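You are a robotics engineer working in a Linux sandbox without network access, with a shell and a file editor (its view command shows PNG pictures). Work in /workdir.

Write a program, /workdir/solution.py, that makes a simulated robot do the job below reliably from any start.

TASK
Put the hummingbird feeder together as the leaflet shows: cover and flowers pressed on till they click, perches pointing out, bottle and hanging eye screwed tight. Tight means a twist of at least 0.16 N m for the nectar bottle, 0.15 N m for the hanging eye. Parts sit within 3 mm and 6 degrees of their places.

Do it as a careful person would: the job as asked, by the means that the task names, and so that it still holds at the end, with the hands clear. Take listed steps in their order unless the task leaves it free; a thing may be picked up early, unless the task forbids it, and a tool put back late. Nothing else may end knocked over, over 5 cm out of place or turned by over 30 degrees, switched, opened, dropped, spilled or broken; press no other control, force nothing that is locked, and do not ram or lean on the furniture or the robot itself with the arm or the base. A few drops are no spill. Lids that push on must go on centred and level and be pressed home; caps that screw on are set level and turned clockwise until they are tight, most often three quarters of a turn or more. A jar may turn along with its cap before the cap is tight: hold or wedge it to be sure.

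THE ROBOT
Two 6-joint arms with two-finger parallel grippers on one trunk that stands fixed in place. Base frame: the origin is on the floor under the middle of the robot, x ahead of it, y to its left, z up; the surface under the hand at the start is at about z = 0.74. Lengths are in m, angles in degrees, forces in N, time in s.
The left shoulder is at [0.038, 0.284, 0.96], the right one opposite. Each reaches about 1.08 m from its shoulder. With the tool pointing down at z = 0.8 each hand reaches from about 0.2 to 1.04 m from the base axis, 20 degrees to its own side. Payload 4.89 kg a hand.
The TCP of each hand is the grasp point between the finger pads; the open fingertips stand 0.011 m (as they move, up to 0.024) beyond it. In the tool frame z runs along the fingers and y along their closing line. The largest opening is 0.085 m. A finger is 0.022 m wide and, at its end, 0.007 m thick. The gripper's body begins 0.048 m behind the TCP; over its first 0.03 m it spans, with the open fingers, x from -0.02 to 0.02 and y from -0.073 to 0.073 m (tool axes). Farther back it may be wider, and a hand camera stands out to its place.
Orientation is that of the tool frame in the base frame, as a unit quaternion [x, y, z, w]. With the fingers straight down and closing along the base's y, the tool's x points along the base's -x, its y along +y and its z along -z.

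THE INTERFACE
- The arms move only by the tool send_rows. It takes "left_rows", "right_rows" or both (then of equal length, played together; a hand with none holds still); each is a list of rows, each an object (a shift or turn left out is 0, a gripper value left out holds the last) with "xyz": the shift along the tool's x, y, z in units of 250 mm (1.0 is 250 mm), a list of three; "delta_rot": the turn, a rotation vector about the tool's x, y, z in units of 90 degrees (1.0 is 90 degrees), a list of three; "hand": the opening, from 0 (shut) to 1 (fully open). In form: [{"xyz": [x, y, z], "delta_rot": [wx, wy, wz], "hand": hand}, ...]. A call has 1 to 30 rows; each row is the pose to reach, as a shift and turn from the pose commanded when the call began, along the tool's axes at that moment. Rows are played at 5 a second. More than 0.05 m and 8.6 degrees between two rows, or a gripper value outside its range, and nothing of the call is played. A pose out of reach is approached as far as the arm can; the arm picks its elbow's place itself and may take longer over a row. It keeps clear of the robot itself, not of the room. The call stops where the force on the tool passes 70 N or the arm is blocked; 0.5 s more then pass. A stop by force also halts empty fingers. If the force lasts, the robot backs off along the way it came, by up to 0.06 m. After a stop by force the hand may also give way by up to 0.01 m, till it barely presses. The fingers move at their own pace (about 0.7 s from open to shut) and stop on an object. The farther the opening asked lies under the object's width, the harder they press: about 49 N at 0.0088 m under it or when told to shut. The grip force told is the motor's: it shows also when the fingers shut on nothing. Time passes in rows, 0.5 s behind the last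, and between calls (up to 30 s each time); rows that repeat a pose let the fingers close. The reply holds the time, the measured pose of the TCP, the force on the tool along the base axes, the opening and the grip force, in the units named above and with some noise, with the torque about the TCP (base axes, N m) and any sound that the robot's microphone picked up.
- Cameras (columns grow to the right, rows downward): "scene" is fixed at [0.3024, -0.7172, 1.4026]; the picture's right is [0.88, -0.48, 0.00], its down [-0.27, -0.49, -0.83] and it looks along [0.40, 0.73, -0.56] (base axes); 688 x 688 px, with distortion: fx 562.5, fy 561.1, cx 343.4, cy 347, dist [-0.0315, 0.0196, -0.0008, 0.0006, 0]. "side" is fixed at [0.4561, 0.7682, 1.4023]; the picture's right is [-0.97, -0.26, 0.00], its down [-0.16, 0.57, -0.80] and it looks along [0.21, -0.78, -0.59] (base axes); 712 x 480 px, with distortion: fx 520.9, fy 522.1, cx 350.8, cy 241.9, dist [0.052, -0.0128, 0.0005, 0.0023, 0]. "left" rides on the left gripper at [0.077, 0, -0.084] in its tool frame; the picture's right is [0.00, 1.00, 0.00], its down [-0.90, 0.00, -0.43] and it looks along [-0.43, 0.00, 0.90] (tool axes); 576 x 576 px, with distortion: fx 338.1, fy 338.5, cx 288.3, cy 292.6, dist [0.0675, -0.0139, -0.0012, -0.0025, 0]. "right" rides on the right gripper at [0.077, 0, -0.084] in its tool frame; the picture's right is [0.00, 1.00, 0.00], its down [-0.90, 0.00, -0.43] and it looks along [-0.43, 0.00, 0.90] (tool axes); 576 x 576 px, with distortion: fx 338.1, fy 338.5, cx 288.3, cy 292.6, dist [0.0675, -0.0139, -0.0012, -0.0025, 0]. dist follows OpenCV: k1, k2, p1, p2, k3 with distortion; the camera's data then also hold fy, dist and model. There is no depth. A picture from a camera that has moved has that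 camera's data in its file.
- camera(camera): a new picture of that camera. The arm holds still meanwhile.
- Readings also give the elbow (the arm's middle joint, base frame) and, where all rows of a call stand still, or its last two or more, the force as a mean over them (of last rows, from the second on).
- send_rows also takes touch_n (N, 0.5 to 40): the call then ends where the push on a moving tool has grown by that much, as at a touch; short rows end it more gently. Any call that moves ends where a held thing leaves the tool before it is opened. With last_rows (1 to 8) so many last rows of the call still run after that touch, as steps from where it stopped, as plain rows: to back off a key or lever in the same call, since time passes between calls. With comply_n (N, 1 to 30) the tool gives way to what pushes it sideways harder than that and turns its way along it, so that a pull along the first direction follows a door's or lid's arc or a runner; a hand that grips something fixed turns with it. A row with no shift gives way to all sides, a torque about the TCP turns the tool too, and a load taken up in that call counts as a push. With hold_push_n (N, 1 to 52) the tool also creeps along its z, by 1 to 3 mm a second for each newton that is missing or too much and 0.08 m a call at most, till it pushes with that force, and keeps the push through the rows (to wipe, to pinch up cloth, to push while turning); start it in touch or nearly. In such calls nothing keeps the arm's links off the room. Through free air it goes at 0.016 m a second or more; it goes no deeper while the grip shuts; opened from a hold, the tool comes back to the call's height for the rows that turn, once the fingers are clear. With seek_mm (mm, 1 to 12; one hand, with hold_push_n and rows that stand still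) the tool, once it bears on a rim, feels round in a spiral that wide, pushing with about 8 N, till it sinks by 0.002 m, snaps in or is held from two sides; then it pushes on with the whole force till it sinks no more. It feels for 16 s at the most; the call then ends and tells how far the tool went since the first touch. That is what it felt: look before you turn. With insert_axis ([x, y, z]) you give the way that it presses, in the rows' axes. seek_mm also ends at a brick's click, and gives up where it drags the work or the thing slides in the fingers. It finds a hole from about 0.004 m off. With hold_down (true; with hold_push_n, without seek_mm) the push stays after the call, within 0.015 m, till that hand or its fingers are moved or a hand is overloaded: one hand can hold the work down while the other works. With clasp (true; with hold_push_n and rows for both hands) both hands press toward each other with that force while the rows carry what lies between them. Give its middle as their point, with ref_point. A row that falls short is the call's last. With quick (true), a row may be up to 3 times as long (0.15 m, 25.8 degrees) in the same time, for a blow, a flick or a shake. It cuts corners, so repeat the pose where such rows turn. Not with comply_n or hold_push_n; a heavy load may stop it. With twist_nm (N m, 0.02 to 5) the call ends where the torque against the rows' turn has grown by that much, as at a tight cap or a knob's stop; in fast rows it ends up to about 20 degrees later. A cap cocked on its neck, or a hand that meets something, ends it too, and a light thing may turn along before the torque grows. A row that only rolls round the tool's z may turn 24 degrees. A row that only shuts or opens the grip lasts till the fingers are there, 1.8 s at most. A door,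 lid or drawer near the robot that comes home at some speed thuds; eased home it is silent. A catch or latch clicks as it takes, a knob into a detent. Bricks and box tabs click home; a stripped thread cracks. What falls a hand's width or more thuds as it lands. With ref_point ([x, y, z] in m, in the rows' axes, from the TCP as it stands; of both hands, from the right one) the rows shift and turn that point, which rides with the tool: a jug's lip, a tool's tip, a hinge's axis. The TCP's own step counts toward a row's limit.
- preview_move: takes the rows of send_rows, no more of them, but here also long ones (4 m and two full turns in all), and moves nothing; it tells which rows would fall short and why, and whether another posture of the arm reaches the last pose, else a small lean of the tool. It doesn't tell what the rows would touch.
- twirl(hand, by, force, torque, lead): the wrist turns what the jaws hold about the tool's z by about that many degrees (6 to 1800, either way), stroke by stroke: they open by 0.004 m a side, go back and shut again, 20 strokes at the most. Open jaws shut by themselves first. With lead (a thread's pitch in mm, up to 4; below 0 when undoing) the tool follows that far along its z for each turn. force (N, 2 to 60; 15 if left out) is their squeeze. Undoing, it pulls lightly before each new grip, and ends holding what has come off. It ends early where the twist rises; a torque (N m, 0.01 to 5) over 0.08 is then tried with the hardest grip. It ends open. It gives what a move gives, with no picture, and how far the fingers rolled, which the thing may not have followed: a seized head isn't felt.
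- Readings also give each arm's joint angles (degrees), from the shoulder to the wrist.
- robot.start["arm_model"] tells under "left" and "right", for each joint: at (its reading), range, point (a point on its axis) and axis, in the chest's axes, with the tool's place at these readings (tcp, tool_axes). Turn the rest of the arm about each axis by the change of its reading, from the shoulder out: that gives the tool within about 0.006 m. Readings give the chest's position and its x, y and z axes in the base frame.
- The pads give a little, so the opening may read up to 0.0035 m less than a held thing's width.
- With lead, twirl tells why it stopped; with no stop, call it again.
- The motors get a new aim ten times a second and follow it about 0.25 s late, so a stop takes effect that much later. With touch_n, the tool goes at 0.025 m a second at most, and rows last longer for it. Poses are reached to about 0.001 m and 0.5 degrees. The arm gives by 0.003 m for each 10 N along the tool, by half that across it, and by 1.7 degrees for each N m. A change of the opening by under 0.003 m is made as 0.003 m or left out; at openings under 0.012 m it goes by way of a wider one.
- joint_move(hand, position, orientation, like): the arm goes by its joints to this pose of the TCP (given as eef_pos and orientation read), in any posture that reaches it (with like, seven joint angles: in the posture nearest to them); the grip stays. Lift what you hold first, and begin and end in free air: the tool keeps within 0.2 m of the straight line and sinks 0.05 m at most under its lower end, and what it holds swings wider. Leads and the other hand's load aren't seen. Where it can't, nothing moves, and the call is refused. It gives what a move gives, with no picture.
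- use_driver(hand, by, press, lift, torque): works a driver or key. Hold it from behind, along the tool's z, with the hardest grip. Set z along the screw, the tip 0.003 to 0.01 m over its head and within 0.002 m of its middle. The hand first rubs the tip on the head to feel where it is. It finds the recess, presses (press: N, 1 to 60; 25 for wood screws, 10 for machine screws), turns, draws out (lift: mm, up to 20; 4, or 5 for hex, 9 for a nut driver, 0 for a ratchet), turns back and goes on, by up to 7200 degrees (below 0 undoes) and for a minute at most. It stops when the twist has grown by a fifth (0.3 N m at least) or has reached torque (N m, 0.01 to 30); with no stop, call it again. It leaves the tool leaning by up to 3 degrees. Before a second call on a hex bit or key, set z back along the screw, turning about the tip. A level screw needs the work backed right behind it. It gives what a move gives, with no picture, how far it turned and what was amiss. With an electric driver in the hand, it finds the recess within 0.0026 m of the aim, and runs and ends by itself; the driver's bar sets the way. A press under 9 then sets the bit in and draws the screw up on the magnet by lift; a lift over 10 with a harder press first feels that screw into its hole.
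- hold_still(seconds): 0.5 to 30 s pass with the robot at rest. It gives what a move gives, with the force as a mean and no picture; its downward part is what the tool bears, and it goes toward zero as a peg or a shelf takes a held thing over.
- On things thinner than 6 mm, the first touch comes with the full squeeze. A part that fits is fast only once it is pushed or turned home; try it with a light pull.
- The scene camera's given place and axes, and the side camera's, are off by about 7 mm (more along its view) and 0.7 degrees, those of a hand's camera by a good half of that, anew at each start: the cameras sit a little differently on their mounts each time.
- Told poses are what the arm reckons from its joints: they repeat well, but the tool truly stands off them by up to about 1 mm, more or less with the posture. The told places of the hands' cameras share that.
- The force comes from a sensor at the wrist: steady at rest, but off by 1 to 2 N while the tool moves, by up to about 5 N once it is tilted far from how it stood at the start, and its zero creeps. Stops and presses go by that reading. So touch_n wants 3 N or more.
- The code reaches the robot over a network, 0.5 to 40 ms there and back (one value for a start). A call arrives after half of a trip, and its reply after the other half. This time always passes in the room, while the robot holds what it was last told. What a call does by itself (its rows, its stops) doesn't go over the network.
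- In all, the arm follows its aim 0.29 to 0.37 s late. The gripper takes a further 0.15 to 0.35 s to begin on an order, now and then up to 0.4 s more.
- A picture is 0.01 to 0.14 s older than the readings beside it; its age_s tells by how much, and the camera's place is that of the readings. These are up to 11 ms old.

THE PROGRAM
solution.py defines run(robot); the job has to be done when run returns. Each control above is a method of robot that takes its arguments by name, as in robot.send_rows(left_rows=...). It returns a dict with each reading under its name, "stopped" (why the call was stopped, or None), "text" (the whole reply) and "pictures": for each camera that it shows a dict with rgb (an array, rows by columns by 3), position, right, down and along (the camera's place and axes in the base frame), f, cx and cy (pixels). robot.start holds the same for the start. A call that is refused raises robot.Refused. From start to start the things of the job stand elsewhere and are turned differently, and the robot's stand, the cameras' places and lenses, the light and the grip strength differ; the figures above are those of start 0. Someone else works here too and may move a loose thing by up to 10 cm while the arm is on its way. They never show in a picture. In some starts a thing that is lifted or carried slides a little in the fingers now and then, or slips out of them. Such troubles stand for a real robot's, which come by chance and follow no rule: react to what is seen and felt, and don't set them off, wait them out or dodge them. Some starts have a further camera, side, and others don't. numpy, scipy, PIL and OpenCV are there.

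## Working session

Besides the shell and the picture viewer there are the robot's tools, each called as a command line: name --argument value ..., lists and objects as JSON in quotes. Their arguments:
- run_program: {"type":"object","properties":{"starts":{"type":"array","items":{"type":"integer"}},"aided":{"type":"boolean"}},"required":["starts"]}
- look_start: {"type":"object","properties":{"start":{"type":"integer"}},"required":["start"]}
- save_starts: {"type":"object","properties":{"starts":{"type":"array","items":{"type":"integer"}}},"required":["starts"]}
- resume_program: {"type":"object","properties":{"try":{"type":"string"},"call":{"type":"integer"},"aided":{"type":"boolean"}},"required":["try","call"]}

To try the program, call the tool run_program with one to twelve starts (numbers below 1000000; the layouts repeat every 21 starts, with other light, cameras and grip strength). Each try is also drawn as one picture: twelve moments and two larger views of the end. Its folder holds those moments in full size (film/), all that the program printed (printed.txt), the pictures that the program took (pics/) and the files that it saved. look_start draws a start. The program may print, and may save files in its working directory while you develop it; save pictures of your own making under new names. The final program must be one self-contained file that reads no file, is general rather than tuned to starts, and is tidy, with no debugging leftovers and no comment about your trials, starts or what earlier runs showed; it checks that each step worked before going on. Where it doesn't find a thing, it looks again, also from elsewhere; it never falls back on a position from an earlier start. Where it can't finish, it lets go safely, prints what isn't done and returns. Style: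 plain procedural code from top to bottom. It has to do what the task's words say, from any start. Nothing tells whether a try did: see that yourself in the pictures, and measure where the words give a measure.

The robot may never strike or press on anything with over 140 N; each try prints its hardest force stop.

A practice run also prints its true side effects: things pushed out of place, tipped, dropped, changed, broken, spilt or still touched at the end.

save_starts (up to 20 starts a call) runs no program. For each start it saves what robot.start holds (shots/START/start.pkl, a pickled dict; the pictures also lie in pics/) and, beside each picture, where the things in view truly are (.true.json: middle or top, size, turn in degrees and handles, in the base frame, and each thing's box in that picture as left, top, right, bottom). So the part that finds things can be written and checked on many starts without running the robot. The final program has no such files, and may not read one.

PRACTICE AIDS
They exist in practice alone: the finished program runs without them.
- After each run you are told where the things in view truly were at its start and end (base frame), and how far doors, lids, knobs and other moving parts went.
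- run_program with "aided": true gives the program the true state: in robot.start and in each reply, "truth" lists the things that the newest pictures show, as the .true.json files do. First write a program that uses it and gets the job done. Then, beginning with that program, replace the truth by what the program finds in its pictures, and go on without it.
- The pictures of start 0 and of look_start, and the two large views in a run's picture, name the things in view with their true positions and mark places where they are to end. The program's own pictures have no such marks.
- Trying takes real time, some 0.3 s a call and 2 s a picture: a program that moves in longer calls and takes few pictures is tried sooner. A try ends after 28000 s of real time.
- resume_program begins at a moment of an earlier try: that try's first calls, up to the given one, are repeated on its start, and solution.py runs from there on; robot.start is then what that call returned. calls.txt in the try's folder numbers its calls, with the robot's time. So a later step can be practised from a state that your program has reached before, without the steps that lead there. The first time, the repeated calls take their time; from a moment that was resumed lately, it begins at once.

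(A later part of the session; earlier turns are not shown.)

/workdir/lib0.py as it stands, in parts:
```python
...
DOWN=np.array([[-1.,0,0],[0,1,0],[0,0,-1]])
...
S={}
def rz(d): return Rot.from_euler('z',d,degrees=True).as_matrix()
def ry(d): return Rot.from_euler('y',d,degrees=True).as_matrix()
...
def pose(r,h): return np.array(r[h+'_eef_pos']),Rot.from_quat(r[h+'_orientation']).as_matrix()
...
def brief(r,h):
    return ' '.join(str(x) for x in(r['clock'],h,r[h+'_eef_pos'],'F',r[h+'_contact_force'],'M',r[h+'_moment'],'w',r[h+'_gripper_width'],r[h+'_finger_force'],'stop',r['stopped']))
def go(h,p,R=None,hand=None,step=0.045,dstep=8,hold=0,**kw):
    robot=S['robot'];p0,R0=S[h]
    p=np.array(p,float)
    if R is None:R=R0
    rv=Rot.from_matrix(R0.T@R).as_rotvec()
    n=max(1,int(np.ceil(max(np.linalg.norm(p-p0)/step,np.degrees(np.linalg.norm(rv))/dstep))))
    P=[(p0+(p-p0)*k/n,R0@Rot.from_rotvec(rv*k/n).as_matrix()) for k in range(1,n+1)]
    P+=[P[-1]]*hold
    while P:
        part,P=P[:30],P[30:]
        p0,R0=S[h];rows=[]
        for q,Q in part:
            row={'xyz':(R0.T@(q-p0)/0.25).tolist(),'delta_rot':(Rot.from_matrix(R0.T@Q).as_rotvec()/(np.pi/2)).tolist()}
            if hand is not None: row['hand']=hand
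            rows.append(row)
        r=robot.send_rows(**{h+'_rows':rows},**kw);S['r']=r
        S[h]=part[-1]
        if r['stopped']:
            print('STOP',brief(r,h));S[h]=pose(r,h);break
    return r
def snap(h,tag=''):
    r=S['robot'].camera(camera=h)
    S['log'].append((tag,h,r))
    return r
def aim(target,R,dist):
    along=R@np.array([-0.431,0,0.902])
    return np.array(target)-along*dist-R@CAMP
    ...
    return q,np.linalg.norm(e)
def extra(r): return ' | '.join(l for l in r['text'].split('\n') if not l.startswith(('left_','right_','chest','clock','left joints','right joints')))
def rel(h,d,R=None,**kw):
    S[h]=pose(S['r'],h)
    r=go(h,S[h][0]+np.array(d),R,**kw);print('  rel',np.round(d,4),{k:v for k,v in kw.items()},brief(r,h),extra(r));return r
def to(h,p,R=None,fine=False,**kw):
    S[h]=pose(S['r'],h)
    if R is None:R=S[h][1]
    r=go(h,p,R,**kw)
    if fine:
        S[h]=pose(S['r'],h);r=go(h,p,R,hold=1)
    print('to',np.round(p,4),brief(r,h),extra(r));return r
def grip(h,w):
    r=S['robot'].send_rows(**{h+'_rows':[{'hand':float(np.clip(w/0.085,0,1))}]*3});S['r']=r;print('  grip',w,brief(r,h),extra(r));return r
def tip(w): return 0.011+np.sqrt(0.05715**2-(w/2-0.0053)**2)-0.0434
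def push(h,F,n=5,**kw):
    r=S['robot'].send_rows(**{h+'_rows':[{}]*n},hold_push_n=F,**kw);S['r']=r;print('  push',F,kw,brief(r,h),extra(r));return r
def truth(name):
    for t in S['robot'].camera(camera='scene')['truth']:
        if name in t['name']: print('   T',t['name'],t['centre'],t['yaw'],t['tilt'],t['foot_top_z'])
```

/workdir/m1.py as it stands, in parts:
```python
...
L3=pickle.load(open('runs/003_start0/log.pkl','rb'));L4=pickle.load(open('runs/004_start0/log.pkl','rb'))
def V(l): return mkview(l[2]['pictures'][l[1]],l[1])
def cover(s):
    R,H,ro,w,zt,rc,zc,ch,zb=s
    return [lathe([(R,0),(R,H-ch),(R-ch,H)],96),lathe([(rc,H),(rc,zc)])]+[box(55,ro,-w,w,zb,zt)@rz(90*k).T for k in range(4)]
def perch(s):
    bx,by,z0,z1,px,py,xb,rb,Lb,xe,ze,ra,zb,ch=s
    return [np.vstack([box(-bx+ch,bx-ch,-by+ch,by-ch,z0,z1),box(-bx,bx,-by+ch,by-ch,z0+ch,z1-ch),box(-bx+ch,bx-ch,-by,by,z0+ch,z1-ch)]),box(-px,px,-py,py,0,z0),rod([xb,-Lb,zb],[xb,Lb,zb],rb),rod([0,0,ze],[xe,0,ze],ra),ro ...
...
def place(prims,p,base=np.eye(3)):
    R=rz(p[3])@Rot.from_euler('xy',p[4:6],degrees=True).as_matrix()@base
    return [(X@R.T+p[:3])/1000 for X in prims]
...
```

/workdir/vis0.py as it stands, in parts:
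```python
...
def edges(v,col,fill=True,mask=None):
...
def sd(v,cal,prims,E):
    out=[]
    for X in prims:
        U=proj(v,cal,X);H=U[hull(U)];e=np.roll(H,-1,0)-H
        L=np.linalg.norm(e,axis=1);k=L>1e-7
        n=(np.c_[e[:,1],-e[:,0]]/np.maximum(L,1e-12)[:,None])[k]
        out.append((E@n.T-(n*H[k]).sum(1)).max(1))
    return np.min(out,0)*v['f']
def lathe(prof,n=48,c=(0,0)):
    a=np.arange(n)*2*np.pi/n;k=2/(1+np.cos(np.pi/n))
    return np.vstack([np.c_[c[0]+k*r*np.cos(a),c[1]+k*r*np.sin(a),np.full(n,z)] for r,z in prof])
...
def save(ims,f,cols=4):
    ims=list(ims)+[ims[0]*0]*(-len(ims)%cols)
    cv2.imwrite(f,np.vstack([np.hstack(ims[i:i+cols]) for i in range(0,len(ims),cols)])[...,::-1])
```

```bash
cd /workdir; cat runs/005*/printed.txt | cut -c1-330; tail -3 runs/005*/calls.txt
```

```text
to [ 0.55 -0.45  1.  ] 1.7 right [0.5504, -0.4499, 1.0004] F [0.1, 0.7, 0.4] M [-0.1, 0.01, 0.0] w 0.0853 0.1 stop None 
to [0.6   0.15  0.759] 4.5 left [0.6003, 0.1502, 0.759] F [-0.2, 0.4, -0.3] M [-0.06, -0.03, 0.01] w 0.0853 0.1 stop None 
STOP 7.3 left [0.6001, 0.1505, 0.7509] F [0.0, -0.2, 0.5] M [0.01, 0.01, 0.01] w 0.0853 0.0 stop stopped in row 12 (left hand): the force on the tool changed by as much as was asked; the commanded pose now lies on the row's line, as far along as the tool got
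  rel [ 0.     0.    -0.012] {'step': 0.001, 'touch_n': 4} 7.3 left [0.6001, 0.1505, 0.7509] F [0.0, -0.2, 0.5] M [0.01, 0.01, 0.01] w 0.0853 0.0 stop stopped in row 12 (left hand): the force on the tool changed by as much as was asked; the commanded pose now lies on the row's line, as far along as the tool got stopped in row 12
tip 0.085 0.010985279761688747 0.01090000000000002 
  rel [0.    0.    0.015] {} 8.2 left [0.5999, 0.1505, 0.7656] F [-0.2, 0.1, -0.7] M [-0.01, -0.03, 0.0] w 0.0853 0.0 stop None 
  grip 0.056 9.8 left [0.5999, 0.1505, 0.7656] F [0.0, 0.2, -0.5] M [-0.03, -0.01, 0.01] w 0.0564 0.1 stop None 
to [0.6   0.15  0.768] 10.6 left [0.6, 0.149, 0.7684] F [0.2, 0.4, -0.4] M [-0.05, 0.03, 0.01] w 0.0564 0.1 stop None 
STOP 13.6 left [0.6005, 0.149, 0.7599] F [-0.2, -0.3, 0.6] M [0.03, -0.02, 0.0] w 0.0564 0.0 stop stopped in row 12 (left hand): the force on the tool changed by as much as was asked; the commanded pose now lies on the row's line, as far along as the tool got
  rel [ 0.     0.    -0.012] {'step': 0.001, 'touch_n': 4} 13.6 left [0.6005, 0.149, 0.7599] F [-0.2, -0.3, 0.6] M [0.03, -0.02, 0.0] w 0.0564 0.0 stop stopped in row 12 (left hand): the force on the tool changed by as much as was asked; the commanded pose now lies on the row's line, as far along as the tool got stopped in row 1
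tip 0.056 0.020048379383923766 0.01990000000000003 
  rel [0.    0.    0.015] {} 14.4 left [0.6004, 0.1493, 0.7749] F [0.6, -0.3, 0.2] M [0.04, 0.08, 0.0] w 0.0564 0.0 stop None 
  grip 0.03 16.0 left [0.6004, 0.1493, 0.7749] F [0.7, -0.2, 0.0] M [0.03, 0.1, 0.0] w 0.0304 0.1 stop None 
to [0.6    0.15   0.7719] 16.9 left [0.5991, 0.1501, 0.7718] F [-0.5, 0.0, 0.1] M [0.0, -0.08, 0.0] w 0.0304 0.0 stop None 
STOP 19.8 left [0.5997, 0.1499, 0.7635] F [0.2, -0.6, 0.1] M [0.08, 0.01, 0.01] w 0.0304 0.0 stop stopped in row 12 (left hand): the force on the tool changed by as much as was asked; the commanded pose now lies on the row's line, as far along as the tool got
  rel [ 0.     0.    -0.012] {'step': 0.001, 'touch_n': 4} 19.8 left [0.5997, 0.1499, 0.7635] F [0.2, -0.6, 0.1] M [0.08, 0.01, 0.01] w 0.0304 0.0 stop stopped in row 12 (left hand): the force on the tool changed by as much as was asked; the commanded pose now lies on the row's line, as far along as the tool got stopped in row 1
tip 0.03 0.023920799887785678 0.023499999999999965 
  rel [0.    0.    0.015] {} 20.6 left [0.5995, 0.1499, 0.7782] F [-0.2, -0.4, -0.1] M [0.06, -0.04, -0.01] w 0.0304 0.0 stop None 
  grip 0 22.5 left [0.5995, 0.1499, 0.7783] F [-0.3, -0.6, -0.1] M [0.09, -0.03, 0.0] w 0.0 35.9 stop None 
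to [0.6    0.15   0.7725] 23.3 left [0.6004, 0.1503, 0.7724] F [-0.1, 0.1, -0.1] M [-0.02, -0.02, 0.01] w 0.0 35.5 stop None 
STOP 26.2 left [0.6004, 0.1503, 0.764] F [0.2, -0.1, 0.6] M [0.01, 0.02, 0.01] w 0.0 35.3 stop stopped in row 12 (left hand): the force on the tool changed by as much as was asked; the commanded pose now lies on the row's line, as far along as the tool got
  rel [ 0.     0.    -0.012] {'step': 0.001, 'touch_n': 4} 26.2 left [0.6004, 0.1503, 0.764] F [0.2, -0.1, 0.6] M [0.01, 0.02, 0.01] w 0.0 35.3 stop stopped in row 12 (left hand): the force on the tool changed by as much as was asked; the commanded pose now lies on the row's line, as far along as the tool got stopped in row 12 (
tip 0 0.024503712532663445 0.02400000000000002 ['stopped', 'text', 'clock', 'left_eef_pos', 'left_orientation', 'left_contact_force', 'left_moment', 'left_gripper_width', 'left_finger_force', 'left_joint angles', 'left_elbow', 'right_eef_pos', 'right_orientation', 'right_contact_force', 'right_moment', 'right_gripper_width', 'ri
  rel [0.   0.   0.08] {'hand': 0.7058823529411764} 27.2 left [0.6001, 0.1505, 0.8443] F [-0.2, -0.2, -0.8] M [0.02, -0.03, 0.0] w 0.0601 0.1 stop None 
to [0.738  0.212  0.8071] 29.6 left [0.7378, 0.2112, 0.807] F [-0.9, 0.0, -0.6] M [-0.01, -0.12, 0.01] w 0.0601 0.1 stop None 
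to [0.738  0.212  0.7771] 30.5 left [0.7376, 0.2121, 0.7772] F [0.0, -0.1, -0.2] M [0.03, 0.0, 0.01] w 0.0601 0.1 stop None 
  grip 0 32.3 left [0.7375, 0.2123, 0.7776] F [-0.4, 0.3, -0.2] M [-0.05, -0.07, 0.0] w 0.0387 48.9 stop None 
to [0.738  0.212  0.8371] 33.3 left [0.738, 0.2121, 0.8368] F [0.7, -0.4, -0.7] M [0.06, 0.09, 0.01] w 0.0387 48.7 stop None 
to [ 0.7155 -0.027   0.8371] 35.2 left [0.7152, -0.0276, 0.8372] F [0.0, 0.7, -2.0] M [-0.1, 0.01, 0.0] w 0.0387 49.0 stop None 
to [ 0.7155 -0.027   0.8101] 37.0 left [0.715, -0.0265, 0.8094] F [0.1, 0.2, -0.3] M [-0.02, 0.01, 0.0] w 0.0387 48.6 stop None 
STOP 40.5 left [0.7153, -0.0267, 0.7978] F [-0.1, 0.2, 0.2] M [-0.03, -0.02, 0.0] w 0.0387 49.3 stop stopped in row 14 (left hand): the force on the tool changed by as much as was asked; the commanded pose now lies on the row's line, as far along as the tool got
  rel [ 0.    0.   -0.02] {'step': 0.001, 'touch_n': 5} 40.5 left [0.7153, -0.0267, 0.7978] F [-0.1, 0.2, 0.2] M [-0.03, -0.02, 0.0] w 0.0387 49.3 stop stopped in row 14 (left hand): the force on the tool changed by as much as was asked; the commanded pose now lies on the row's line, as far along as the tool got stopped in row 1
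  push 10 {} 42.1 left [0.7158, -0.027, 0.7977] F [-0.6, 0.5, 9.2] M [0.03, 0.09, 0.02] w 0.0387 48.9 stop None 
  push 20 {} 43.8 left [0.7159, -0.0271, 0.7974] F [-2.2, 1.3, 18.8] M [0.08, 0.15, 0.01] w 0.0387 49.1 stop None 
  push 30 {} 45.4 left [0.7159, -0.027, 0.7963] F [-6.0, 3.0, 29.3] M [0.12, 0.04, -0.03] w 0.0387 49.2 stop None heard: snap
  push 40 {} 47.0 left [0.7162, -0.0272, 0.7938] F [-7.6, 4.4, 38.9] M [0.17, 0.24, -0.06] w 0.0387 48.6 stop None 
  push 50 {} 48.6 left [0.7162, -0.0272, 0.7937] F [-10.2, 5.9, 48.4] M [0.23, 0.35, -0.06] w 0.0387 48.3 stop None 
   T feeder cover [0.715, -0.027, 0.773] -87.0 0 [0.759, 0.787]
   T nectar basin [0.715, -0.027, 0.754] 3.0 0 [0.74, 0.768]
  grip 0.06 51.3 left [0.7169, -0.0273, 0.7939] F [0.0, 0.2, -0.5] M [-0.03, 0.0, 0.01] w 0.0601 0.1 stop None 
  rel [0.   0.   0.06] {} 52.3 left [0.7155, -0.0268, 0.8283] F [-1.0, -1.1, -0.9] M [0.15, -0.14, -0.01] w 0.0601 0.1 stop None 
   T feeder cover [0.716, -0.027, 0.773] -87.0 0 [0.759, 0.787]
to [0.6  0.3  0.95] 54.8 left [0.5991, 0.2999, 0.9493] F [0.0, -0.5, -0.2] M [0.09, 0.0, 0.0] w 0.0601 0.0 stop None 
to [ 0.649  -0.23    0.8067] 58.0 right [0.6492, -0.2303, 0.8059] F [-0.1, 0.0, 0.4] M [0.0, -0.01, -0.01] w 0.0344 0.0 stop None 
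to [ 0.649  -0.23    0.7767] 58.8 right [0.6491, -0.23, 0.7772] F [0.0, 0.2, 0.4] M [-0.02, 0.01, 0.02] w 0.0344 0.1 stop None 
  grip 0 60.7 right [0.6488, -0.23, 0.7777] F [-0.3, 0.3, 0.6] M [-0.07, -0.06, 0.0] w 0.0127 48.7 stop None 
to [ 0.649  -0.23    0.8467] 62.1 right [0.6489, -0.2305, 0.8463] F [-0.3, 0.0, 0.2] M [0.0, -0.04, 0.0] w 0.0127 49.3 stop None 
to [ 0.6705 -0.0293  0.8467] 64.2 right [0.6715, -0.0289, 0.8467] F [0.2, 0.0, -0.2] M [-0.01, 0.01, 0.0] w 0.0127 48.5 stop None 
45 62.1 s camera
46 64.2 s send_rows
47 64.2 s camera
```

```bash
cd /workdir; cat > m3.py <<'E'
from m1 import *
L5=pickle.load(open('runs/005_start0/log.pkl','rb'))
print([l[0] for l in L5])
save([cv2.resize(l[2]['pictures'][l[1]]['rgb'][176:576,88:488],(480,480),interpolation=cv2.INTER_CUBIC) for l in [L5[0],L5[1],L5[3],L5[4]]],'v/a.png')
cr=np.r_[np.array([-.12,-2.31,.06])/1000,np.radians([-.31,-.5,-.56])]
v=V(L5[4]);E,P=edges(v,'red')
pr=cover([63,12,77,7,12,19,28,.1,0])+[lathe([(52,-19),(60,-11),(60,0)],96)]
r=least_squares(lambda p:sd(v,cr,place(pr,np.r_[p,0,0]),E),[715,-27,759,-87],loss='cauchy');print(r.x)
r=least_squares(lambda p:sd(v,cr,place(pr,np.r_[p[:2],759,p[2],0,0]),E),[715,-27,-87],loss='cauchy');print(r.x)
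E
python3 m3.py
```

```text
['cover held', 'over', 'cover on', 'flower held', 'over']
[715.91 -26.94 760.03 -87.23]
[716.51 -26.91 -87.23]
```

View /workdir/v/a.png

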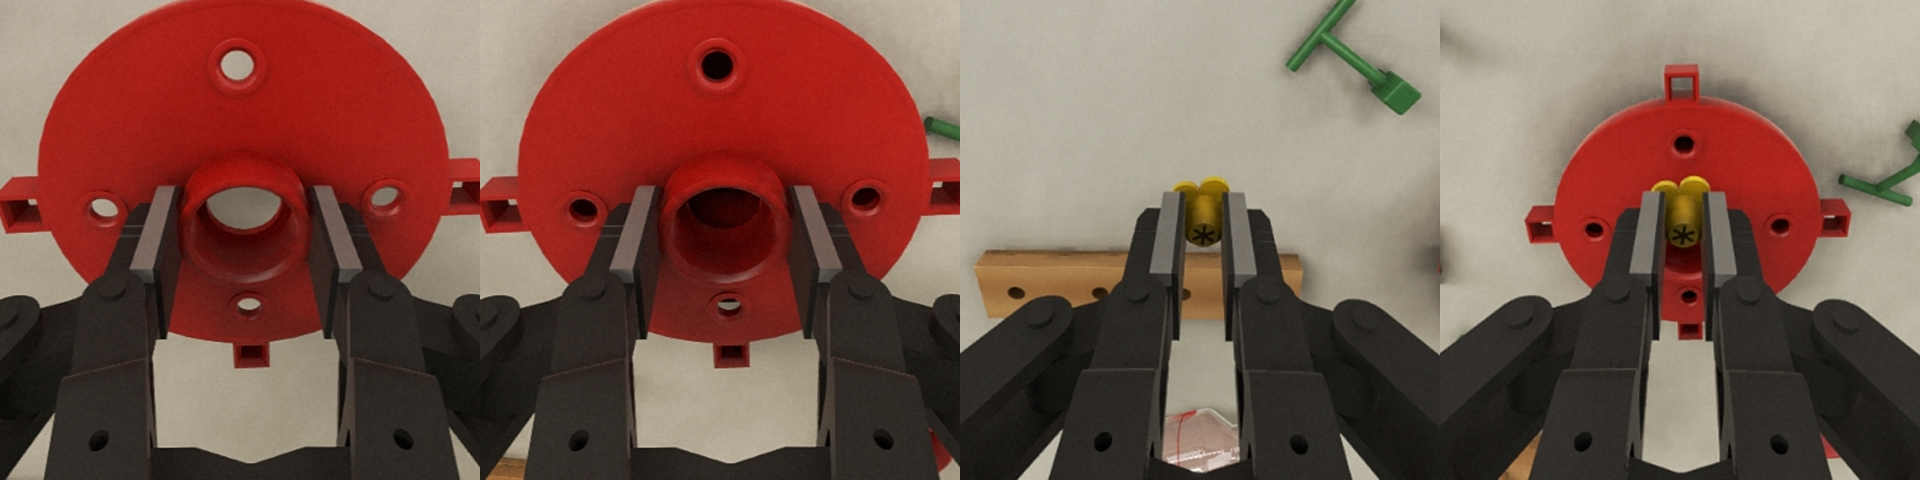

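```bash
cd /workdir; python3 - <<'E'
s=open('lib0.py').read()
s=s.replace("'stop',r['stopped']))","'STOP' if r['stopped'] else ''))").replace("print('STOP',brief(r,h));","")
s=s.replace("def extra(r): return ' | '.join(l for","def extra(r): return ' | '.join(l[:200].split('; the commanded')[0] for")
open('lib0.py','w').write(s)
E
cat > e4.py <<'E'
def run(robot):
    S['robot']=robot;S['r']=robot.hold_still(seconds=0.5);S['log']=[]
    for h in('left','right'): S[h]=pose(S['r'],h)
    h='right'
    C=np.array([0.716,-0.027,0]);zf=0.771+0.012+tip(0.013)
    hole=C+rz(-87.2-90)@[0.045,0,0]
    for off in([0.0022,0],[0,0.0015],[0.001,0],[0,0]):
        to(h,hole+[*off,zf+0.003],DOWN,fine=True)
        r=rel(h,[0,0,-0.016],step=0.001,touch_n=4);print('off',off,'depth',zf-r['right_eef_pos'][2])
        if off!=[0,0]: rel(h,[0,0,0.012])
    for F in(5,10,15,20,30): push(h,F)
    S['r']=robot.hold_still(seconds=0.5);print(brief(S['r'],h))
    rel(h,[0,0,0.005]);rel(h,[0,0,0.005])
    grip(h,0.03);rel(h,[0,0,0.06]);truth('flower')
    # perch
    u=rz(-125)@[1,0,0];blk=np.array([0.617,-0.163,0])-0.0175*u
    R=rz(55)@DOWN;zp=0.74+0.014+tip(0.012)
    to(h,blk+[0,0,zp+0.04],R,hand=0.4,fine=True);to(h,blk+[0,0,zp]);grip(h,0)
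    rel(h,[0,0,0.05],hold=2);snap(h,'perch held')
    sock=C+rz(-87.2)@[0.07,0,0];R=rz(-87.2+180)@DOWN;zp+=0.031
    for off in([0.002,0],[0,0.0012],[0,0]):
        to(h,sock+[*off,zp+0.003],R,fine=True)
        r=rel(h,[0,0,-0.018],step=0.001,touch_n=3);print('off',off,'depth',zp-r['right_eef_pos'][2])
        if off!=[0,0]: rel(h,[0,0,0.015])
    truth('perch')
    for F in(3,6,10,15): push(h,F);truth('cover')
    truth('perch')
    push(h,1)
    grip(h,0.03);rel(h,[0,0,0.06],hold=2);truth('perch');snap(h,'perch in')
    pickle.dump(S['log'],open('log.pkl','wb'))
E
cat lib0.py e4.py > solution.py
```

```text
(no output)
```

resume_program --try "005_start0" --call 46 --aided true

```text
start 0: the program ran to its end; ended at 134 s after 59 calls; force stops 0; side effects: none; picture: runs/006_start0/film.png
truly, at the start (base frame, m): nectar basin middle [0.715, -0.027, 0.754], turned 3.0 degrees; perch middle [0.617, -0.163, 0.754], turned -125.0 degrees; perch middle [0.692, 0.08, 0.754], turned -19.0 degrees; perch middle [0.587, 0.345, 0.754], turned 158.0 degrees; perch middle [0.886, 0.312, 0.754], turned 180.0 degrees; ant moat middle [0.903, 0.077, 0.748], turned 119.0 degrees; feeder cover middle [0.737, 0.212, 0.754], turned -87.0 degrees; feeding flower middle [0.861, -0.089, 0.751], turned 107.0 degrees; feeding flower middle [0.869, -0.311, 0.751], turned 94.0 degrees; feeding flower middle [0.843, -0.37, 0.751], turned 21.0 degrees; feeding flower middle [0.649, -0.23, 0.751], turned 84.0 degrees; nectar bottle middle [0.897, -0.245, 0.768], turned -68.0 degrees; hanging eye middle [0.843, -0.156, 0.747], turned 140.0 degrees; flower holder middle [0.755, -0.265, 0.747], turned -90.0 degrees
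truly, at the end (base frame, m): nectar basin middle [0.716, -0.026, 0.754], turned 2.0 degrees; perch middle [0.72, -0.115, 0.772], turned -87.0 degrees; perch middle [0.692, 0.08, 0.754], turned -19.0 degrees; perch middle [0.587, 0.345, 0.754], turned 158.0 degrees; perch middle [0.886, 0.312, 0.754], turned 180.0 degrees; ant moat middle [0.903, 0.077, 0.748], turned 119.0 degrees; feeder cover middle [0.716, -0.026, 0.773], turned -87.0 degrees; feeding flower middle [0.861, -0.089, 0.751], turned 107.0 degrees; feeding flower middle [0.869, -0.311, 0.751], turned 94.0 degrees; feeding flower middle [0.843, -0.37, 0.751], turned 21.0 degrees; feeding flower middle [0.671, -0.028, 0.775], turned 83.0 degrees; nectar bottle middle [0.897, -0.245, 0.768], turned -68.0 degrees; hanging eye middle [0.843, -0.156, 0.747], turned 140.0 degrees; flower holder middle [0.755, -0.265, 0.747], turned -90.0 degrees; bottle holder middle [0.968, -0.17, 0.753], turned -103.0 degrees; leaflet middle [1.129, -0.101, 0.873], turned -91.0 degrees
.    -0.018] {'step': 0.001, 'touch_n': 3} 118.2 right [0.7191, -0.0962, 0.8104] F [-0.3, 0.5, 0.9] M [-0.06, -0.02, 0.0] w 0.0121 48.9 STOP stopped in row 5 (right hand): the force on the tool changed by as much as was asked
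off [0, 0.0012] depth -0.0006542871249294313
  rel [0.    0.    0.015] {} 119.1 right [0.7188, -0.0962, 0.8253] F [0.0, 0.2, -0.2] M [-0.03, 0.01, -0.01] w 0.0121 48.3  
to [ 0.7194 -0.0969  0.8127] 120.9 right [0.7195, -0.097, 0.8129] F [-0.6, 0.4, 0.8] M [-0.05, -0.09, 0.01] w 0.0121 49.3  
  rel [ 0.     0.    -0.018] {'step': 0.001, 'touch_n': 3} 122.4 right [0.7195, -0.0971, 0.8103] F [-0.6, 0.5, 1.1] M [-0.09, -0.08, 0.02] w 0.0121 49.2 STOP stopped in row 5 (right hand): the force on the tool changed by as much as was asked
off [0, 0] depth -0.0005542871249294423
   T perch [0.72, -0.114, 0.785] -87.0 0 [0.77, 0.799]
   T perch [0.692, 0.08, 0.754] -19.0 0 [0.739, 0.768]
   T perch [0.587, 0.345, 0.754] 158.0 0 [0.739, 0.768]
   T perch [0.886, 0.312, 0.754] 180.0 0 [0.739, 0.768]
  push 3 {} 124.0 right [0.7195, -0.097, 0.8103] F [-0.8, 0.4, 3.1] M [-0.08, -0.06, 0.02] w 0.0121 48.4  
   T feeder cover [0.718, -0.026, 0.773] -86.0 0 [0.759, 0.787]
  push 6 {} 125.7 right [0.7195, -0.097, 0.8103] F [-1.2, 0.2, 5.0] M [-0.07, -0.02, 0.01] w 0.0121 48.7  
   T feeder cover [0.718, -0.026, 0.773] -86.0 0 [0.759, 0.787]
  push 10 {} 127.4 right [0.7194, -0.0974, 0.81] F [-0.6, -0.9, 8.6] M [-0.14, -0.07, 0.02] w 0.0121 48.3  
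   T feeder cover [0.717, -0.027, 0.774] -86.0 1 [0.758, 0.79]
  push 15 {} 129.0 right [0.7194, -0.097, 0.8017] F [-0.1, 0.5, 0.2] M [-0.09, -0.01, 0.01] w 0.0121 48.9  
   T feeder cover [0.716, -0.026, 0.773] -87.0 0 [0.759, 0.787]
   T perch [0.72, -0.114, 0.776] -87.0 0 [0.762, 0.791]
   T perch [0.692, 0.08, 0.754] -19.0 0 [0.739, 0.768]
   T perch [0.587, 0.345, 0.754] 158.0 0 [0.739, 0.768]
   T perch [0.886, 0.312, 0.754] 180.0 0 [0.739, 0.768]
  push 1 {} 130.7 right [0.7195, -0.0971, 0.8011] F [-0.5, 0.4, 0.6] M [-0.06, -0.07, 0.01] w 0.0121 48.0  
  grip 0.03 132.4 right [0.7195, -0.0971, 0.8011] F [-0.4, 0.2, 0.0] M [-0.04, -0.05, 0.01] w 0.0295 0.0  
  rel [0.   0.   0.06] {'hold': 2} 133.8 right [0.7187, -0.0967, 0.8608] F [-0.3, 0.4, 0.1] M [-0.05, -0.04, 0.0] w 0.0295 0.2  
   T perch [0.72, -0.115, 0.772] -87.0 6 [0.755, 0.788]
   T perch [0.692, 0.08, 0.754] -19.0 0 [0.739, 0.768]
   T perch [0.587, 0.345, 0.754] 158.0 0 [0.739, 0.768]
   T perch [0.886, 0.312, 0.754] 180.0 0 [0.739, 0.768]
```

```bash
cd /workdir; ls runs; cat runs/006*/printed.txt | cut -c1-200|head -60; tail -1 runs/006*/calls.txt
```

```text
003_start0
004_start0
005_start0
006_start0
to [ 0.6733 -0.0292  0.8107] 67.0 right [0.6735, -0.0285, 0.8102] F [-0.1, 0.1, 0.5] M [-0.02, 0.0, 0.02] w 0.0127 49.1  
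  rel [ 0.     0.    -0.016] {'step': 0.001, 'touch_n': 4} 68.5 right [0.6734, -0.0286, 0.8089] F [-0.5, -0.4, 1.3] M [0.04, -0.04, 0.02] w 0.0127 48.5 STOP stopped in row 5 (right hand): the force on
off [0.0022, 0] depth -0.001162599814132137
  rel [0.    0.    0.012] {} 69.3 right [0.6734, -0.0286, 0.8217] F [0.0, 0.3, -0.3] M [-0.05, 0.0, -0.01] w 0.0127 49.0  
to [ 0.6711 -0.0277  0.8107] 71.2 right [0.6716, -0.0277, 0.8111] F [-0.1, 0.0, 0.3] M [0.0, 0.01, 0.01] w 0.0127 48.4  
  rel [ 0.     0.    -0.016] {'step': 0.001, 'touch_n': 4} 74.0 right [0.6709, -0.0283, 0.8028] F [-0.1, 0.1, 1.3] M [-0.05, 0.0, 0.03] w 0.0127 48.7 STOP stopped in row 12 (right hand): the force on 
off [0, 0.0015] depth 0.004937400185867857
  rel [0.    0.    0.012] {} 74.9 right [0.6712, -0.0283, 0.8145] F [-0.2, 0.0, -0.1] M [0.02, -0.01, -0.02] w 0.0127 48.5  
to [ 0.6721 -0.0292  0.8107] 76.7 right [0.6716, -0.0294, 0.8109] F [-0.1, 0.3, -0.1] M [-0.04, 0.0, -0.01] w 0.0127 49.1  
  rel [ 0.     0.    -0.016] {'step': 0.001, 'touch_n': 4} 79.7 right [0.6718, -0.0294, 0.8029] F [-0.3, 0.4, 1.7] M [-0.08, -0.01, 0.01] w 0.0127 48.5 STOP stopped in row 12 (right hand): the force o
off [0.001, 0] depth 0.004837400185867868
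  rel [0.    0.    0.012] {} 80.5 right [0.6714, -0.0293, 0.8152] F [-0.3, -0.3, -0.2] M [0.03, -0.04, -0.02] w 0.0127 48.9  
to [ 0.6711 -0.0292  0.8107] 82.4 right [0.6716, -0.0292, 0.8105] F [-0.1, 0.0, 0.3] M [0.01, 0.01, 0.01] w 0.0127 48.9  
  rel [ 0.     0.    -0.016] {'step': 0.001, 'touch_n': 4} 85.5 right [0.6718, -0.0291, 0.8028] F [-0.1, -0.1, 1.8] M [0.0, 0.0, 0.01] w 0.0127 49.0 STOP stopped in row 13 (right hand): the force on t
off [0, 0] depth 0.004937400185867857
  push 5 {} 87.1 right [0.6719, -0.029, 0.8027] F [-1.0, -0.1, 4.9] M [-0.06, -0.01, 0.02] w 0.0127 48.7  
  push 10 {} 88.7 right [0.6719, -0.0289, 0.8026] F [-2.1, -0.7, 8.8] M [-0.11, 0.09, 0.01] w 0.0127 49.4  
  push 15 {} 90.3 right [0.6719, -0.029, 0.8016] F [-4.0, -1.5, 15.0] M [-0.16, 0.1, 0.01] w 0.0127 48.3  heard: snap
  push 20 {} 92.0 right [0.6719, -0.029, 0.8016] F [-5.5, -2.1, 18.9] M [-0.18, 0.08, 0.01] w 0.0127 48.6  
  push 30 {} 93.6 right [0.672, -0.029, 0.8015] F [-8.1, -3.6, 29.4] M [-0.18, 0.16, 0.02] w 0.0127 48.8  
94.6 right [0.672, -0.029, 0.8015] F [-7.9, -3.5, 29.4] M [-0.2, 0.17, 0.03] w 0.0127 48.8 
  rel [0.    0.    0.005] {} 95.4 right [0.672, -0.029, 0.8015] F [-3.9, -0.3, 20.7] M [-0.09, 0.08, 0.03] w 0.0127 48.6  
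  rel [0.    0.    0.005] {} 96.3 right [0.672, -0.0291, 0.8016] F [-0.9, 1.5, 10.1] M [-0.07, 0.01, 0.03] w 0.0127 48.8  
  grip 0.03 98.7 right [0.6719, -0.0291, 0.8016] F [-0.1, 0.6, 0.1] M [-0.08, -0.01, 0.01] w 0.0304 0.1  
  rel [0.   0.   0.06] {} 99.7 right [0.6715, -0.0291, 0.8573] F [-0.3, 0.5, -0.3] M [-0.08, -0.03, -0.02] w 0.0304 0.1  
   T feeding flower [0.861, -0.089, 0.751] 107.0 0 [0.74, 0.762]
   T feeding flower [0.869, -0.311, 0.751] 94.0 0 [0.74, 0.762]
   T feeding flower [0.843, -0.37, 0.751] 21.0 0 [0.74, 0.762]
   T feeding flower [0.672, -0.029, 0.775] 84.0 0 [0.764, 0.787]
   T flower holder [0.755, -0.265, 0.747] -90.0 0 [0.74, 0.754]
to [ 0.627  -0.1487  0.8187] 103.0 right [0.627, -0.1488, 0.8188] F [-0.2, 0.5, 0.4] M [-0.08, -0.02, 0.01] w 0.0344 0.1  
to [ 0.627  -0.1487  0.7787] 103.8 right [0.6269, -0.1488, 0.7781] F [-0.4, 0.4, 0.4] M [-0.06, -0.06, 0.02] w 0.0344 0.1  
  grip 0 105.6 right [0.6268, -0.1488, 0.7792] F [-0.1, 0.5, 0.2] M [-0.06, 0.0, 0.01] w 0.0121 49.3  
  rel [0.   0.   0.05] {'hold': 2} 107.0 right [0.627, -0.1486, 0.8282] F [-0.1, 0.4, -0.4] M [-0.06, 0.0, -0.01] w 0.0121 49.1  
to [ 0.7214 -0.0969  0.8127] 109.7 right [0.7228, -0.0966, 0.8134] F [-0.5, 0.0, -0.6] M [-0.03, -0.08, 0.0] w 0.0121 48.6  
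  rel [ 0.     0.    -0.018] {'step': 0.001, 'touch_n': 3} 114.1 right [0.7228, -0.0967, 0.7983] F [-0.2, 0.1, 1.2] M [-0.01, -0.01, 0.02] w 0.0121 49.1 STOP stopped in row 19 (right hand): the force 
off [0.002, 0] depth 0.011445712875070568
  rel [0.    0.    0.015] {} 114.9 right [0.7224, -0.0968, 0.8129] F [-0.4, 0.2, -0.8] M [-0.04, -0.05, -0.02] w 0.0121 48.6  
to [ 0.7194 -0.0957  0.8127] 116.8 right [0.7193, -0.0963, 0.8124] F [0.2, 0.3, 0.4] M [-0.03, 0.04, 0.0] w 0.0121 48.2  
  rel [ 0.     0.    -0.018] {'step': 0.001, 'touch_n': 3} 118.2 right [0.7191, -0.0962, 0.8104] F [-0.3, 0.5, 0.9] M [-0.06, -0.02, 0.0] w 0.0121 48.9 STOP stopped in row 5 (right hand): the force on
off [0, 0.0012] depth -0.0006542871249294313
  rel [0.    0.    0.015] {} 119.1 right [0.7188, -0.0962, 0.8253] F [0.0, 0.2, -0.2] M [-0.03, 0.01, -0.01] w 0.0121 48.3  
to [ 0.7194 -0.0969  0.8127] 120.9 right [0.7195, -0.097, 0.8129] F [-0.6, 0.4, 0.8] M [-0.05, -0.09, 0.01] w 0.0121 49.3  
  rel [ 0.     0.    -0.018] {'step': 0.001, 'touch_n': 3} 122.4 right [0.7195, -0.0971, 0.8103] F [-0.6, 0.5, 1.1] M [-0.09, -0.08, 0.02] w 0.0121 49.2 STOP stopped in row 5 (right hand): the force o
off [0, 0] depth -0.0005542871249294423
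   T perch [0.72, -0.114, 0.785] -87.0 0 [0.77, 0.799]
   T perch [0.692, 0.08, 0.754] -19.0 0 [0.739, 0.768]
   T perch [0.587, 0.345, 0.754] 158.0 0 [0.739, 0.768]
   T perch [0.886, 0.312, 0.754] 180.0 0 [0.739, 0.768]
  push 3 {} 124.0 right [0.7195, -0.097, 0.8103] F [-0.8, 0.4, 3.1] M [-0.08, -0.06, 0.02] w 0.0121 48.4  
   T feeder cover [0.718, -0.026, 0.773] -86.0 0 [0.759, 0.787]
  push 6 {} 125.7 right [0.7195, -0.097, 0.8103] F [-1.2, 0.2, 5.0] M [-0.07, -0.02, 0.01] w 0.0121 48.7  
   T feeder cover [0.718, -0.026, 0.773] -86.0 0 [0.759, 0.787]
  push 10 {} 127.4 right [0.7194, -0.0974, 0.81] F [-0.6, -0.9, 8.6] M [-0.14, -0.07, 0.02] w 0.0121 48.3  
   T feeder cover [0.717, -0.027, 0.774] -86.0 1 [0.758, 0.79]
  push 15 {} 129.0 right [0.7194, -0.097, 0.8017] F [-0.1, 0.5, 0.2] M [-0.09, -0.01, 0.01] w 0.0121 48.9  
   T feeder cover [0.716, -0.026, 0.773] -87.0 0 [0.759, 0.787]
   T perch [0.72, -0.114, 0.776] -87.0 0 [0.762, 0.791]
   T perch [0.692, 0.08, 0.754] -19.0 0 [0.739, 0.768]
   T perch [0.587, 0.345, 0.754] 158.0 0 [0.739, 0.768]
105 133.8 s camera
```

```bash
cd /workdir; grep -n "129.0\|133.8" runs/006*/calls.txt; cat > e5.py <<'E'
def run(robot):
    S['robot']=robot;S['r']=robot.hold_still(seconds=0.5);S['log']=[]
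    for h in('left','right'): S[h]=pose(S['r'],h)
    h='right'
    def tp():
        for t in robot.camera(camera='scene')['truth']:
            if t['name'] in('perch','feeder cover') and abs(t['centre'][0]-0.72)<0.02: print('   T',t['name'],t['centre'],t['yaw'],t['tilt'],t['foot_top_z'])
    rel(h,[0,0,-0.008],step=0.001,touch_n=3);tp()
    grip(h,0.03);rel(h,[0,0,0.03],hold=2);tp()
    S['r']=robot.hold_still(seconds=3);tp()
    grip(h,0);rel(h,[0,0,-0.03],step=0.002,touch_n=3);tp()
    for F in(3,6,9): push(h,F);tp()
    rel(h,[0,0,0.06],hold=2);tp()
    grip(h,0.085)
    R=rz(0)@ry(-45)@DOWN
    to(h,[0.6,-0.12,0.87],R)
    to(h,aim([0.72,-0.11,0.80],R,0.11),R,hold=2);snap(h,'side')
    pickle.dump(S['log'],open('log.pkl','wb'))
E
cat lib0.py e5.py > solution.py
```

```text
98:98 129.0 s send_rows
103:103 133.8 s send_rows
104:104 133.8 s camera
105:105 133.8 s camera
```

resume_program --try "006_start0" --call 98 --aided true

```text
start 0: the program ran to its end; ended at 159 s after 23 calls; force stops 0; side effects: none; picture: runs/007_start0/film.png
truly, at the start (base frame, m): nectar basin middle [0.715, -0.027, 0.754], turned 3.0 degrees; perch middle [0.617, -0.163, 0.754], turned -125.0 degrees; perch middle [0.692, 0.08, 0.754], turned -19.0 degrees; perch middle [0.587, 0.345, 0.754], turned 158.0 degrees; perch middle [0.886, 0.312, 0.754], turned 180.0 degrees; ant moat middle [0.903, 0.077, 0.748], turned 119.0 degrees; feeder cover middle [0.737, 0.212, 0.754], turned -87.0 degrees; feeding flower middle [0.861, -0.089, 0.751], turned 107.0 degrees; feeding flower middle [0.869, -0.311, 0.751], turned 94.0 degrees; feeding flower middle [0.843, -0.37, 0.751], turned 21.0 degrees; feeding flower middle [0.649, -0.23, 0.751],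 turned 84.0 degrees; nectar bottle middle [0.897, -0.245, 0.768], turned -68.0 degrees; hanging eye middle [0.843, -0.156, 0.747], turned 140.0 degrees; flower holder middle [0.755, -0.265, 0.747], turned -90.0 degrees
truly, at the end (base frame, m): nectar basin middle [0.717, -0.027, 0.754], turned 2.0 degrees; perch middle [0.72, -0.116, 0.772], turned -87.0 degrees; perch middle [0.692, 0.08, 0.754], turned -19.0 degrees; perch middle [0.587, 0.345, 0.754], turned 158.0 degrees; perch middle [0.886, 0.312, 0.754], turned 180.0 degrees; ant moat middle [0.903, 0.077, 0.748], turned 119.0 degrees; feeder cover middle [0.717, -0.027, 0.773], turned -87.0 degrees; feeding flower middle [0.861, -0.089, 0.751], turned 107.0 degrees; feeding flower middle [0.869, -0.311, 0.751], turned 94.0 degrees; feeding flower middle [0.843, -0.37, 0.751], turned 21.0 degrees; feeding flower middle [0.672, -0.029, 0.775], turned 84.0 degrees; nectar bottle middle [0.897, -0.245, 0.768], turned -68.0 degrees; hanging eye middle [0.843, -0.156, 0.747], turned 140.0 degrees; flower holder middle [0.755, -0.265, 0.747], turned -90.0 degrees; bottle holder middle [0.968, -0.17, 0.753], turned -103.0 degrees; leaflet middle [1.129, -0.101, 0.873], turned -91.0 degrees
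99, -0.0974, 0.7982] F [-1.0, 0.2, 3.2] M [-0.04, 0.0, 0.01] w 0.0121 48.7 STOP stopped in row 4 (right hand): the force on the tool changed by as much as was asked
   T perch [0.721, -0.115, 0.773] -87.0 0 [0.758, 0.787]
   T feeder cover [0.716, -0.026, 0.773] -87.0 0 [0.759, 0.787]
  grip 0.03 135.5 right [0.719, -0.0967, 0.7973] F [-0.1, 0.5, 0.3] M [-0.07, -0.03, 0.01] w 0.0295 0.2  
  rel [0.   0.   0.03] {'hold': 2} 136.8 right [0.7188, -0.0965, 0.8277] F [-0.3, 0.6, -0.4] M [-0.08, -0.05, -0.01] w 0.0295 0.1  
   T perch [0.72, -0.115, 0.772] -87.0 6 [0.755, 0.788]
   T feeder cover [0.716, -0.026, 0.773] -87.0 0 [0.759, 0.787]
   T perch [0.72, -0.115, 0.772] -87.0 6 [0.755, 0.788]
   T feeder cover [0.716, -0.026, 0.773] -87.0 0 [0.759, 0.787]
  grip 0 142.2 right [0.7189, -0.0965, 0.8275] F [-0.3, 0.4, -0.6] M [-0.07, -0.06, 0.0] w 0.0 39.5  
  rel [ 0.    0.   -0.03] {'step': 0.002, 'touch_n': 3} 144.8 right [0.7191, -0.0961, 0.8116] F [-0.3, 0.2, 0.4] M [-0.02, -0.04, 0.01] w 0.0 39.8 STOP stopped in row 10 (right hand): the force on the tool changed by as much as was asked
   T perch [0.72, -0.115, 0.772] -87.0 2 [0.757, 0.788]
   T feeder cover [0.716, -0.027, 0.773] -87.0 0 [0.759, 0.787]
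  push 3 {} 146.4 right [0.7192, -0.0961, 0.8108] F [-0.7, 0.4, 3.1] M [-0.06, -0.01, 0.01] w 0.0 39.0  
   T perch [0.72, -0.115, 0.773] -87.0 0 [0.758, 0.787]
   T feeder cover [0.717, -0.027, 0.773] -87.0 0 [0.759, 0.787]
  push 6 {} 148.1 right [0.7193, -0.0961, 0.8107] F [-2.2, -0.4, 6.4] M [-0.03, -0.04, 0.01] w 0.0 38.6  
   T perch [0.72, -0.115, 0.773] -87.0 0 [0.758, 0.787]
   T feeder cover [0.716, -0.027, 0.773] -87.0 0 [0.759, 0.787]
  push 9 {} 149.7 right [0.7194, -0.0962, 0.8107] F [-2.1, -0.6, 8.5] M [-0.08, 0.03, 0.01] w 0.0 39.0  
   T perch [0.72, -0.115, 0.772] -87.0 1 [0.758, 0.787]
   T feeder cover [0.717, -0.027, 0.773] -87.0 0 [0.759, 0.788]
  rel [0.   0.   0.06] {'hold': 2} 151.2 right [0.7189, -0.0963, 0.8661] F [-0.5, 0.2, -0.5] M [-0.03, -0.05, -0.02] w 0.0 39.3  
   T perch [0.72, -0.116, 0.772] -87.0 6 [0.755, 0.788]
   T feeder cover [0.717, -0.027, 0.773] -87.0 0 [0.759, 0.787]
  grip 0.085 153.5 right [0.719, -0.0963, 0.8671] F [-0.3, 0.4, -0.4] M [-0.06, -0.03, -0.01] w 0.0853 0.0  
to [ 0.6  -0.12  0.87] 156.7 right [0.5996, -0.1197, 0.8699] F [0.6, 1.5, 0.9] M [-0.14, 0.13, -0.15] w 0.0853 0.1  
to [ 0.7302 -0.11    0.8317] 158.5 right [0.7308, -0.1091, 0.8307] F [-0.5, 1.3, 0.9] M [-0.15, 0.02, -0.11] w 0.0853 0.1
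```

```bash
cd /workdir; cat runs/007*/printed.txt | cut -c1-200|head -60; tail -1 runs/007*/calls.txt; python3 -c "
import pickle,cv2
l=pickle.load(open('runs/007_start0/log.pkl','rb'))[-1]
cv2.imwrite('v/a.png',cv2.resize(l[2]['pictures'][l[1]]['rgb'][:400][::-1,::-1,::-1],None,fx=1.5,fy=1.5,interpolation=cv2.INTER_CUBIC))"
```

```text
  rel [ 0.     0.    -0.008] {'step': 0.001, 'touch_n': 3} 133.9 right [0.7199, -0.0974, 0.7982] F [-1.0, 0.2, 3.2] M [-0.04, 0.0, 0.01] w 0.0121 48.7 STOP stopped in row 4 (right hand): the force on 
   T perch [0.721, -0.115, 0.773] -87.0 0 [0.758, 0.787]
   T feeder cover [0.716, -0.026, 0.773] -87.0 0 [0.759, 0.787]
  grip 0.03 135.5 right [0.719, -0.0967, 0.7973] F [-0.1, 0.5, 0.3] M [-0.07, -0.03, 0.01] w 0.0295 0.2  
  rel [0.   0.   0.03] {'hold': 2} 136.8 right [0.7188, -0.0965, 0.8277] F [-0.3, 0.6, -0.4] M [-0.08, -0.05, -0.01] w 0.0295 0.1  
   T perch [0.72, -0.115, 0.772] -87.0 6 [0.755, 0.788]
   T feeder cover [0.716, -0.026, 0.773] -87.0 0 [0.759, 0.787]
   T perch [0.72, -0.115, 0.772] -87.0 6 [0.755, 0.788]
   T feeder cover [0.716, -0.026, 0.773] -87.0 0 [0.759, 0.787]
  grip 0 142.2 right [0.7189, -0.0965, 0.8275] F [-0.3, 0.4, -0.6] M [-0.07, -0.06, 0.0] w 0.0 39.5  
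  rel [ 0.    0.   -0.03] {'step': 0.002, 'touch_n': 3} 144.8 right [0.7191, -0.0961, 0.8116] F [-0.3, 0.2, 0.4] M [-0.02, -0.04, 0.01] w 0.0 39.8 STOP stopped in row 10 (right hand): the force on the
   T perch [0.72, -0.115, 0.772] -87.0 2 [0.757, 0.788]
   T feeder cover [0.716, -0.027, 0.773] -87.0 0 [0.759, 0.787]
  push 3 {} 146.4 right [0.7192, -0.0961, 0.8108] F [-0.7, 0.4, 3.1] M [-0.06, -0.01, 0.01] w 0.0 39.0  
   T perch [0.72, -0.115, 0.773] -87.0 0 [0.758, 0.787]
   T feeder cover [0.717, -0.027, 0.773] -87.0 0 [0.759, 0.787]
  push 6 {} 148.1 right [0.7193, -0.0961, 0.8107] F [-2.2, -0.4, 6.4] M [-0.03, -0.04, 0.01] w 0.0 38.6  
   T perch [0.72, -0.115, 0.773] -87.0 0 [0.758, 0.787]
   T feeder cover [0.716, -0.027, 0.773] -87.0 0 [0.759, 0.787]
  push 9 {} 149.7 right [0.7194, -0.0962, 0.8107] F [-2.1, -0.6, 8.5] M [-0.08, 0.03, 0.01] w 0.0 39.0  
   T perch [0.72, -0.115, 0.772] -87.0 1 [0.758, 0.787]
   T feeder cover [0.717, -0.027, 0.773] -87.0 0 [0.759, 0.788]
  rel [0.   0.   0.06] {'hold': 2} 151.2 right [0.7189, -0.0963, 0.8661] F [-0.5, 0.2, -0.5] M [-0.03, -0.05, -0.02] w 0.0 39.3  
   T perch [0.72, -0.116, 0.772] -87.0 6 [0.755, 0.788]
   T feeder cover [0.717, -0.027, 0.773] -87.0 0 [0.759, 0.787]
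  grip 0.085 153.5 right [0.719, -0.0963, 0.8671] F [-0.3, 0.4, -0.4] M [-0.06, -0.03, -0.01] w 0.0853 0.0  
to [ 0.6  -0.12  0.87] 156.7 right [0.5996, -0.1197, 0.8699] F [0.6, 1.5, 0.9] M [-0.14, 0.13, -0.15] w 0.0853 0.1  
to [ 0.7302 -0.11    0.8317] 158.5 right [0.7308, -0.1091, 0.8307] F [-0.5, 1.3, 0.9] M [-0.15, 0.02, -0.11] w 0.0853 0.1  
121 158.5 s camera
```

View /workdir/v/a.png

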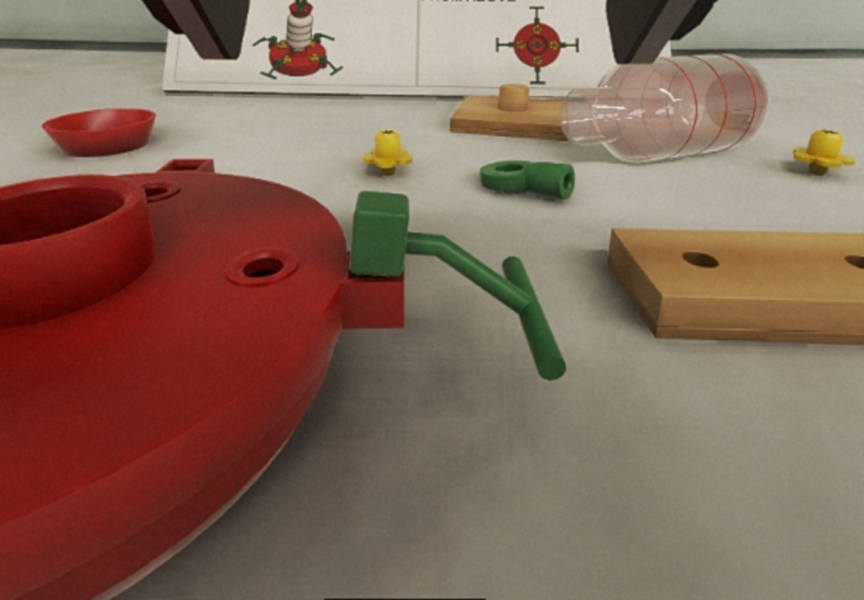

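```bash
cd /workdir; cat > e6.py <<'E'
def run(robot):
    S['robot']=robot;S['r']=robot.hold_still(seconds=0.5);S['log']=[]
    for h in('left','right'): S[h]=pose(S['r'],h)
    h='right'
    def tp():
        for t in robot.camera(camera='scene')['truth']:
            if t['name'] in('perch','feeder cover') and abs(t['centre'][0]-0.72)<0.02: print('   T',t['name'],t['centre'],t['yaw'],t['tilt'],t['foot_top_z'])
    R=rz(0)@ry(-45)@DOWN
    to('right',S['right'][0],hold=1)
    rel(h,[0,0,-0.008],step=0.001,touch_n=3)
    rel(h,[0,0.002,0.0003],step=0.0005);tp()
    grip(h,0.016);tp();grip(h,0.03);rel(h,[0,0,0.03],hold=2);tp()
    S['r']=robot.hold_still(seconds=10);tp()
    grip(h,0.085)
    to(h,[0.6,-0.12,0.87],R)
    to(h,aim([0.72,-0.11,0.80],R,0.11),R,hold=2);snap(h,'side')
    S['r']=robot.hold_still(seconds=30);tp();snap(h,'side')
    pickle.dump(S['log'],open('log.pkl','wb'))
E
cat lib0.py e6.py > solution.py; cat > m4.py <<'E'
from m1 import *
import sys
cr=np.r_[np.array([-.12,-2.31,.06])/1000,np.radians([-.31,-.5,-.56])]
PS=[5.67,5.76,11.92,27.86,3.46,3.9,38.02,2.91,19.84,14.31,18.24,2.44,3.0,0.92]
for f in sys.argv[1:]:
  for l in pickle.load(open(f'runs/{f}_start0/log.pkl','rb')):
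    if l[0] not in('side','perch in'): continue
    v=V(l);E,P=edges(v,'green');pr=perch(PS);pr=pr[:1]+pr[2:]
    x=np.array([720,-97,759,-87,0,4.])
    for g in(25,6,2):
        e=E[np.abs(sd(v,cr,place(pr,x),E))<g]
        x=least_squares(lambda p:sd(v,cr,place(pr,p),e),x,loss='cauchy',f_scale=g/5).x
    print(f,l[0],x,np.std(sd(v,cr,place(pr,x),e)))
E
python3 m4.py 006 007
```

```text
006 perch in [718.74 -95.94 760.8  -87.6    0.51   6.88] 0.19893931059637865
007 side [718.87 -96.48 760.68 -87.11   0.1    6.43] 0.4541458821534337
```

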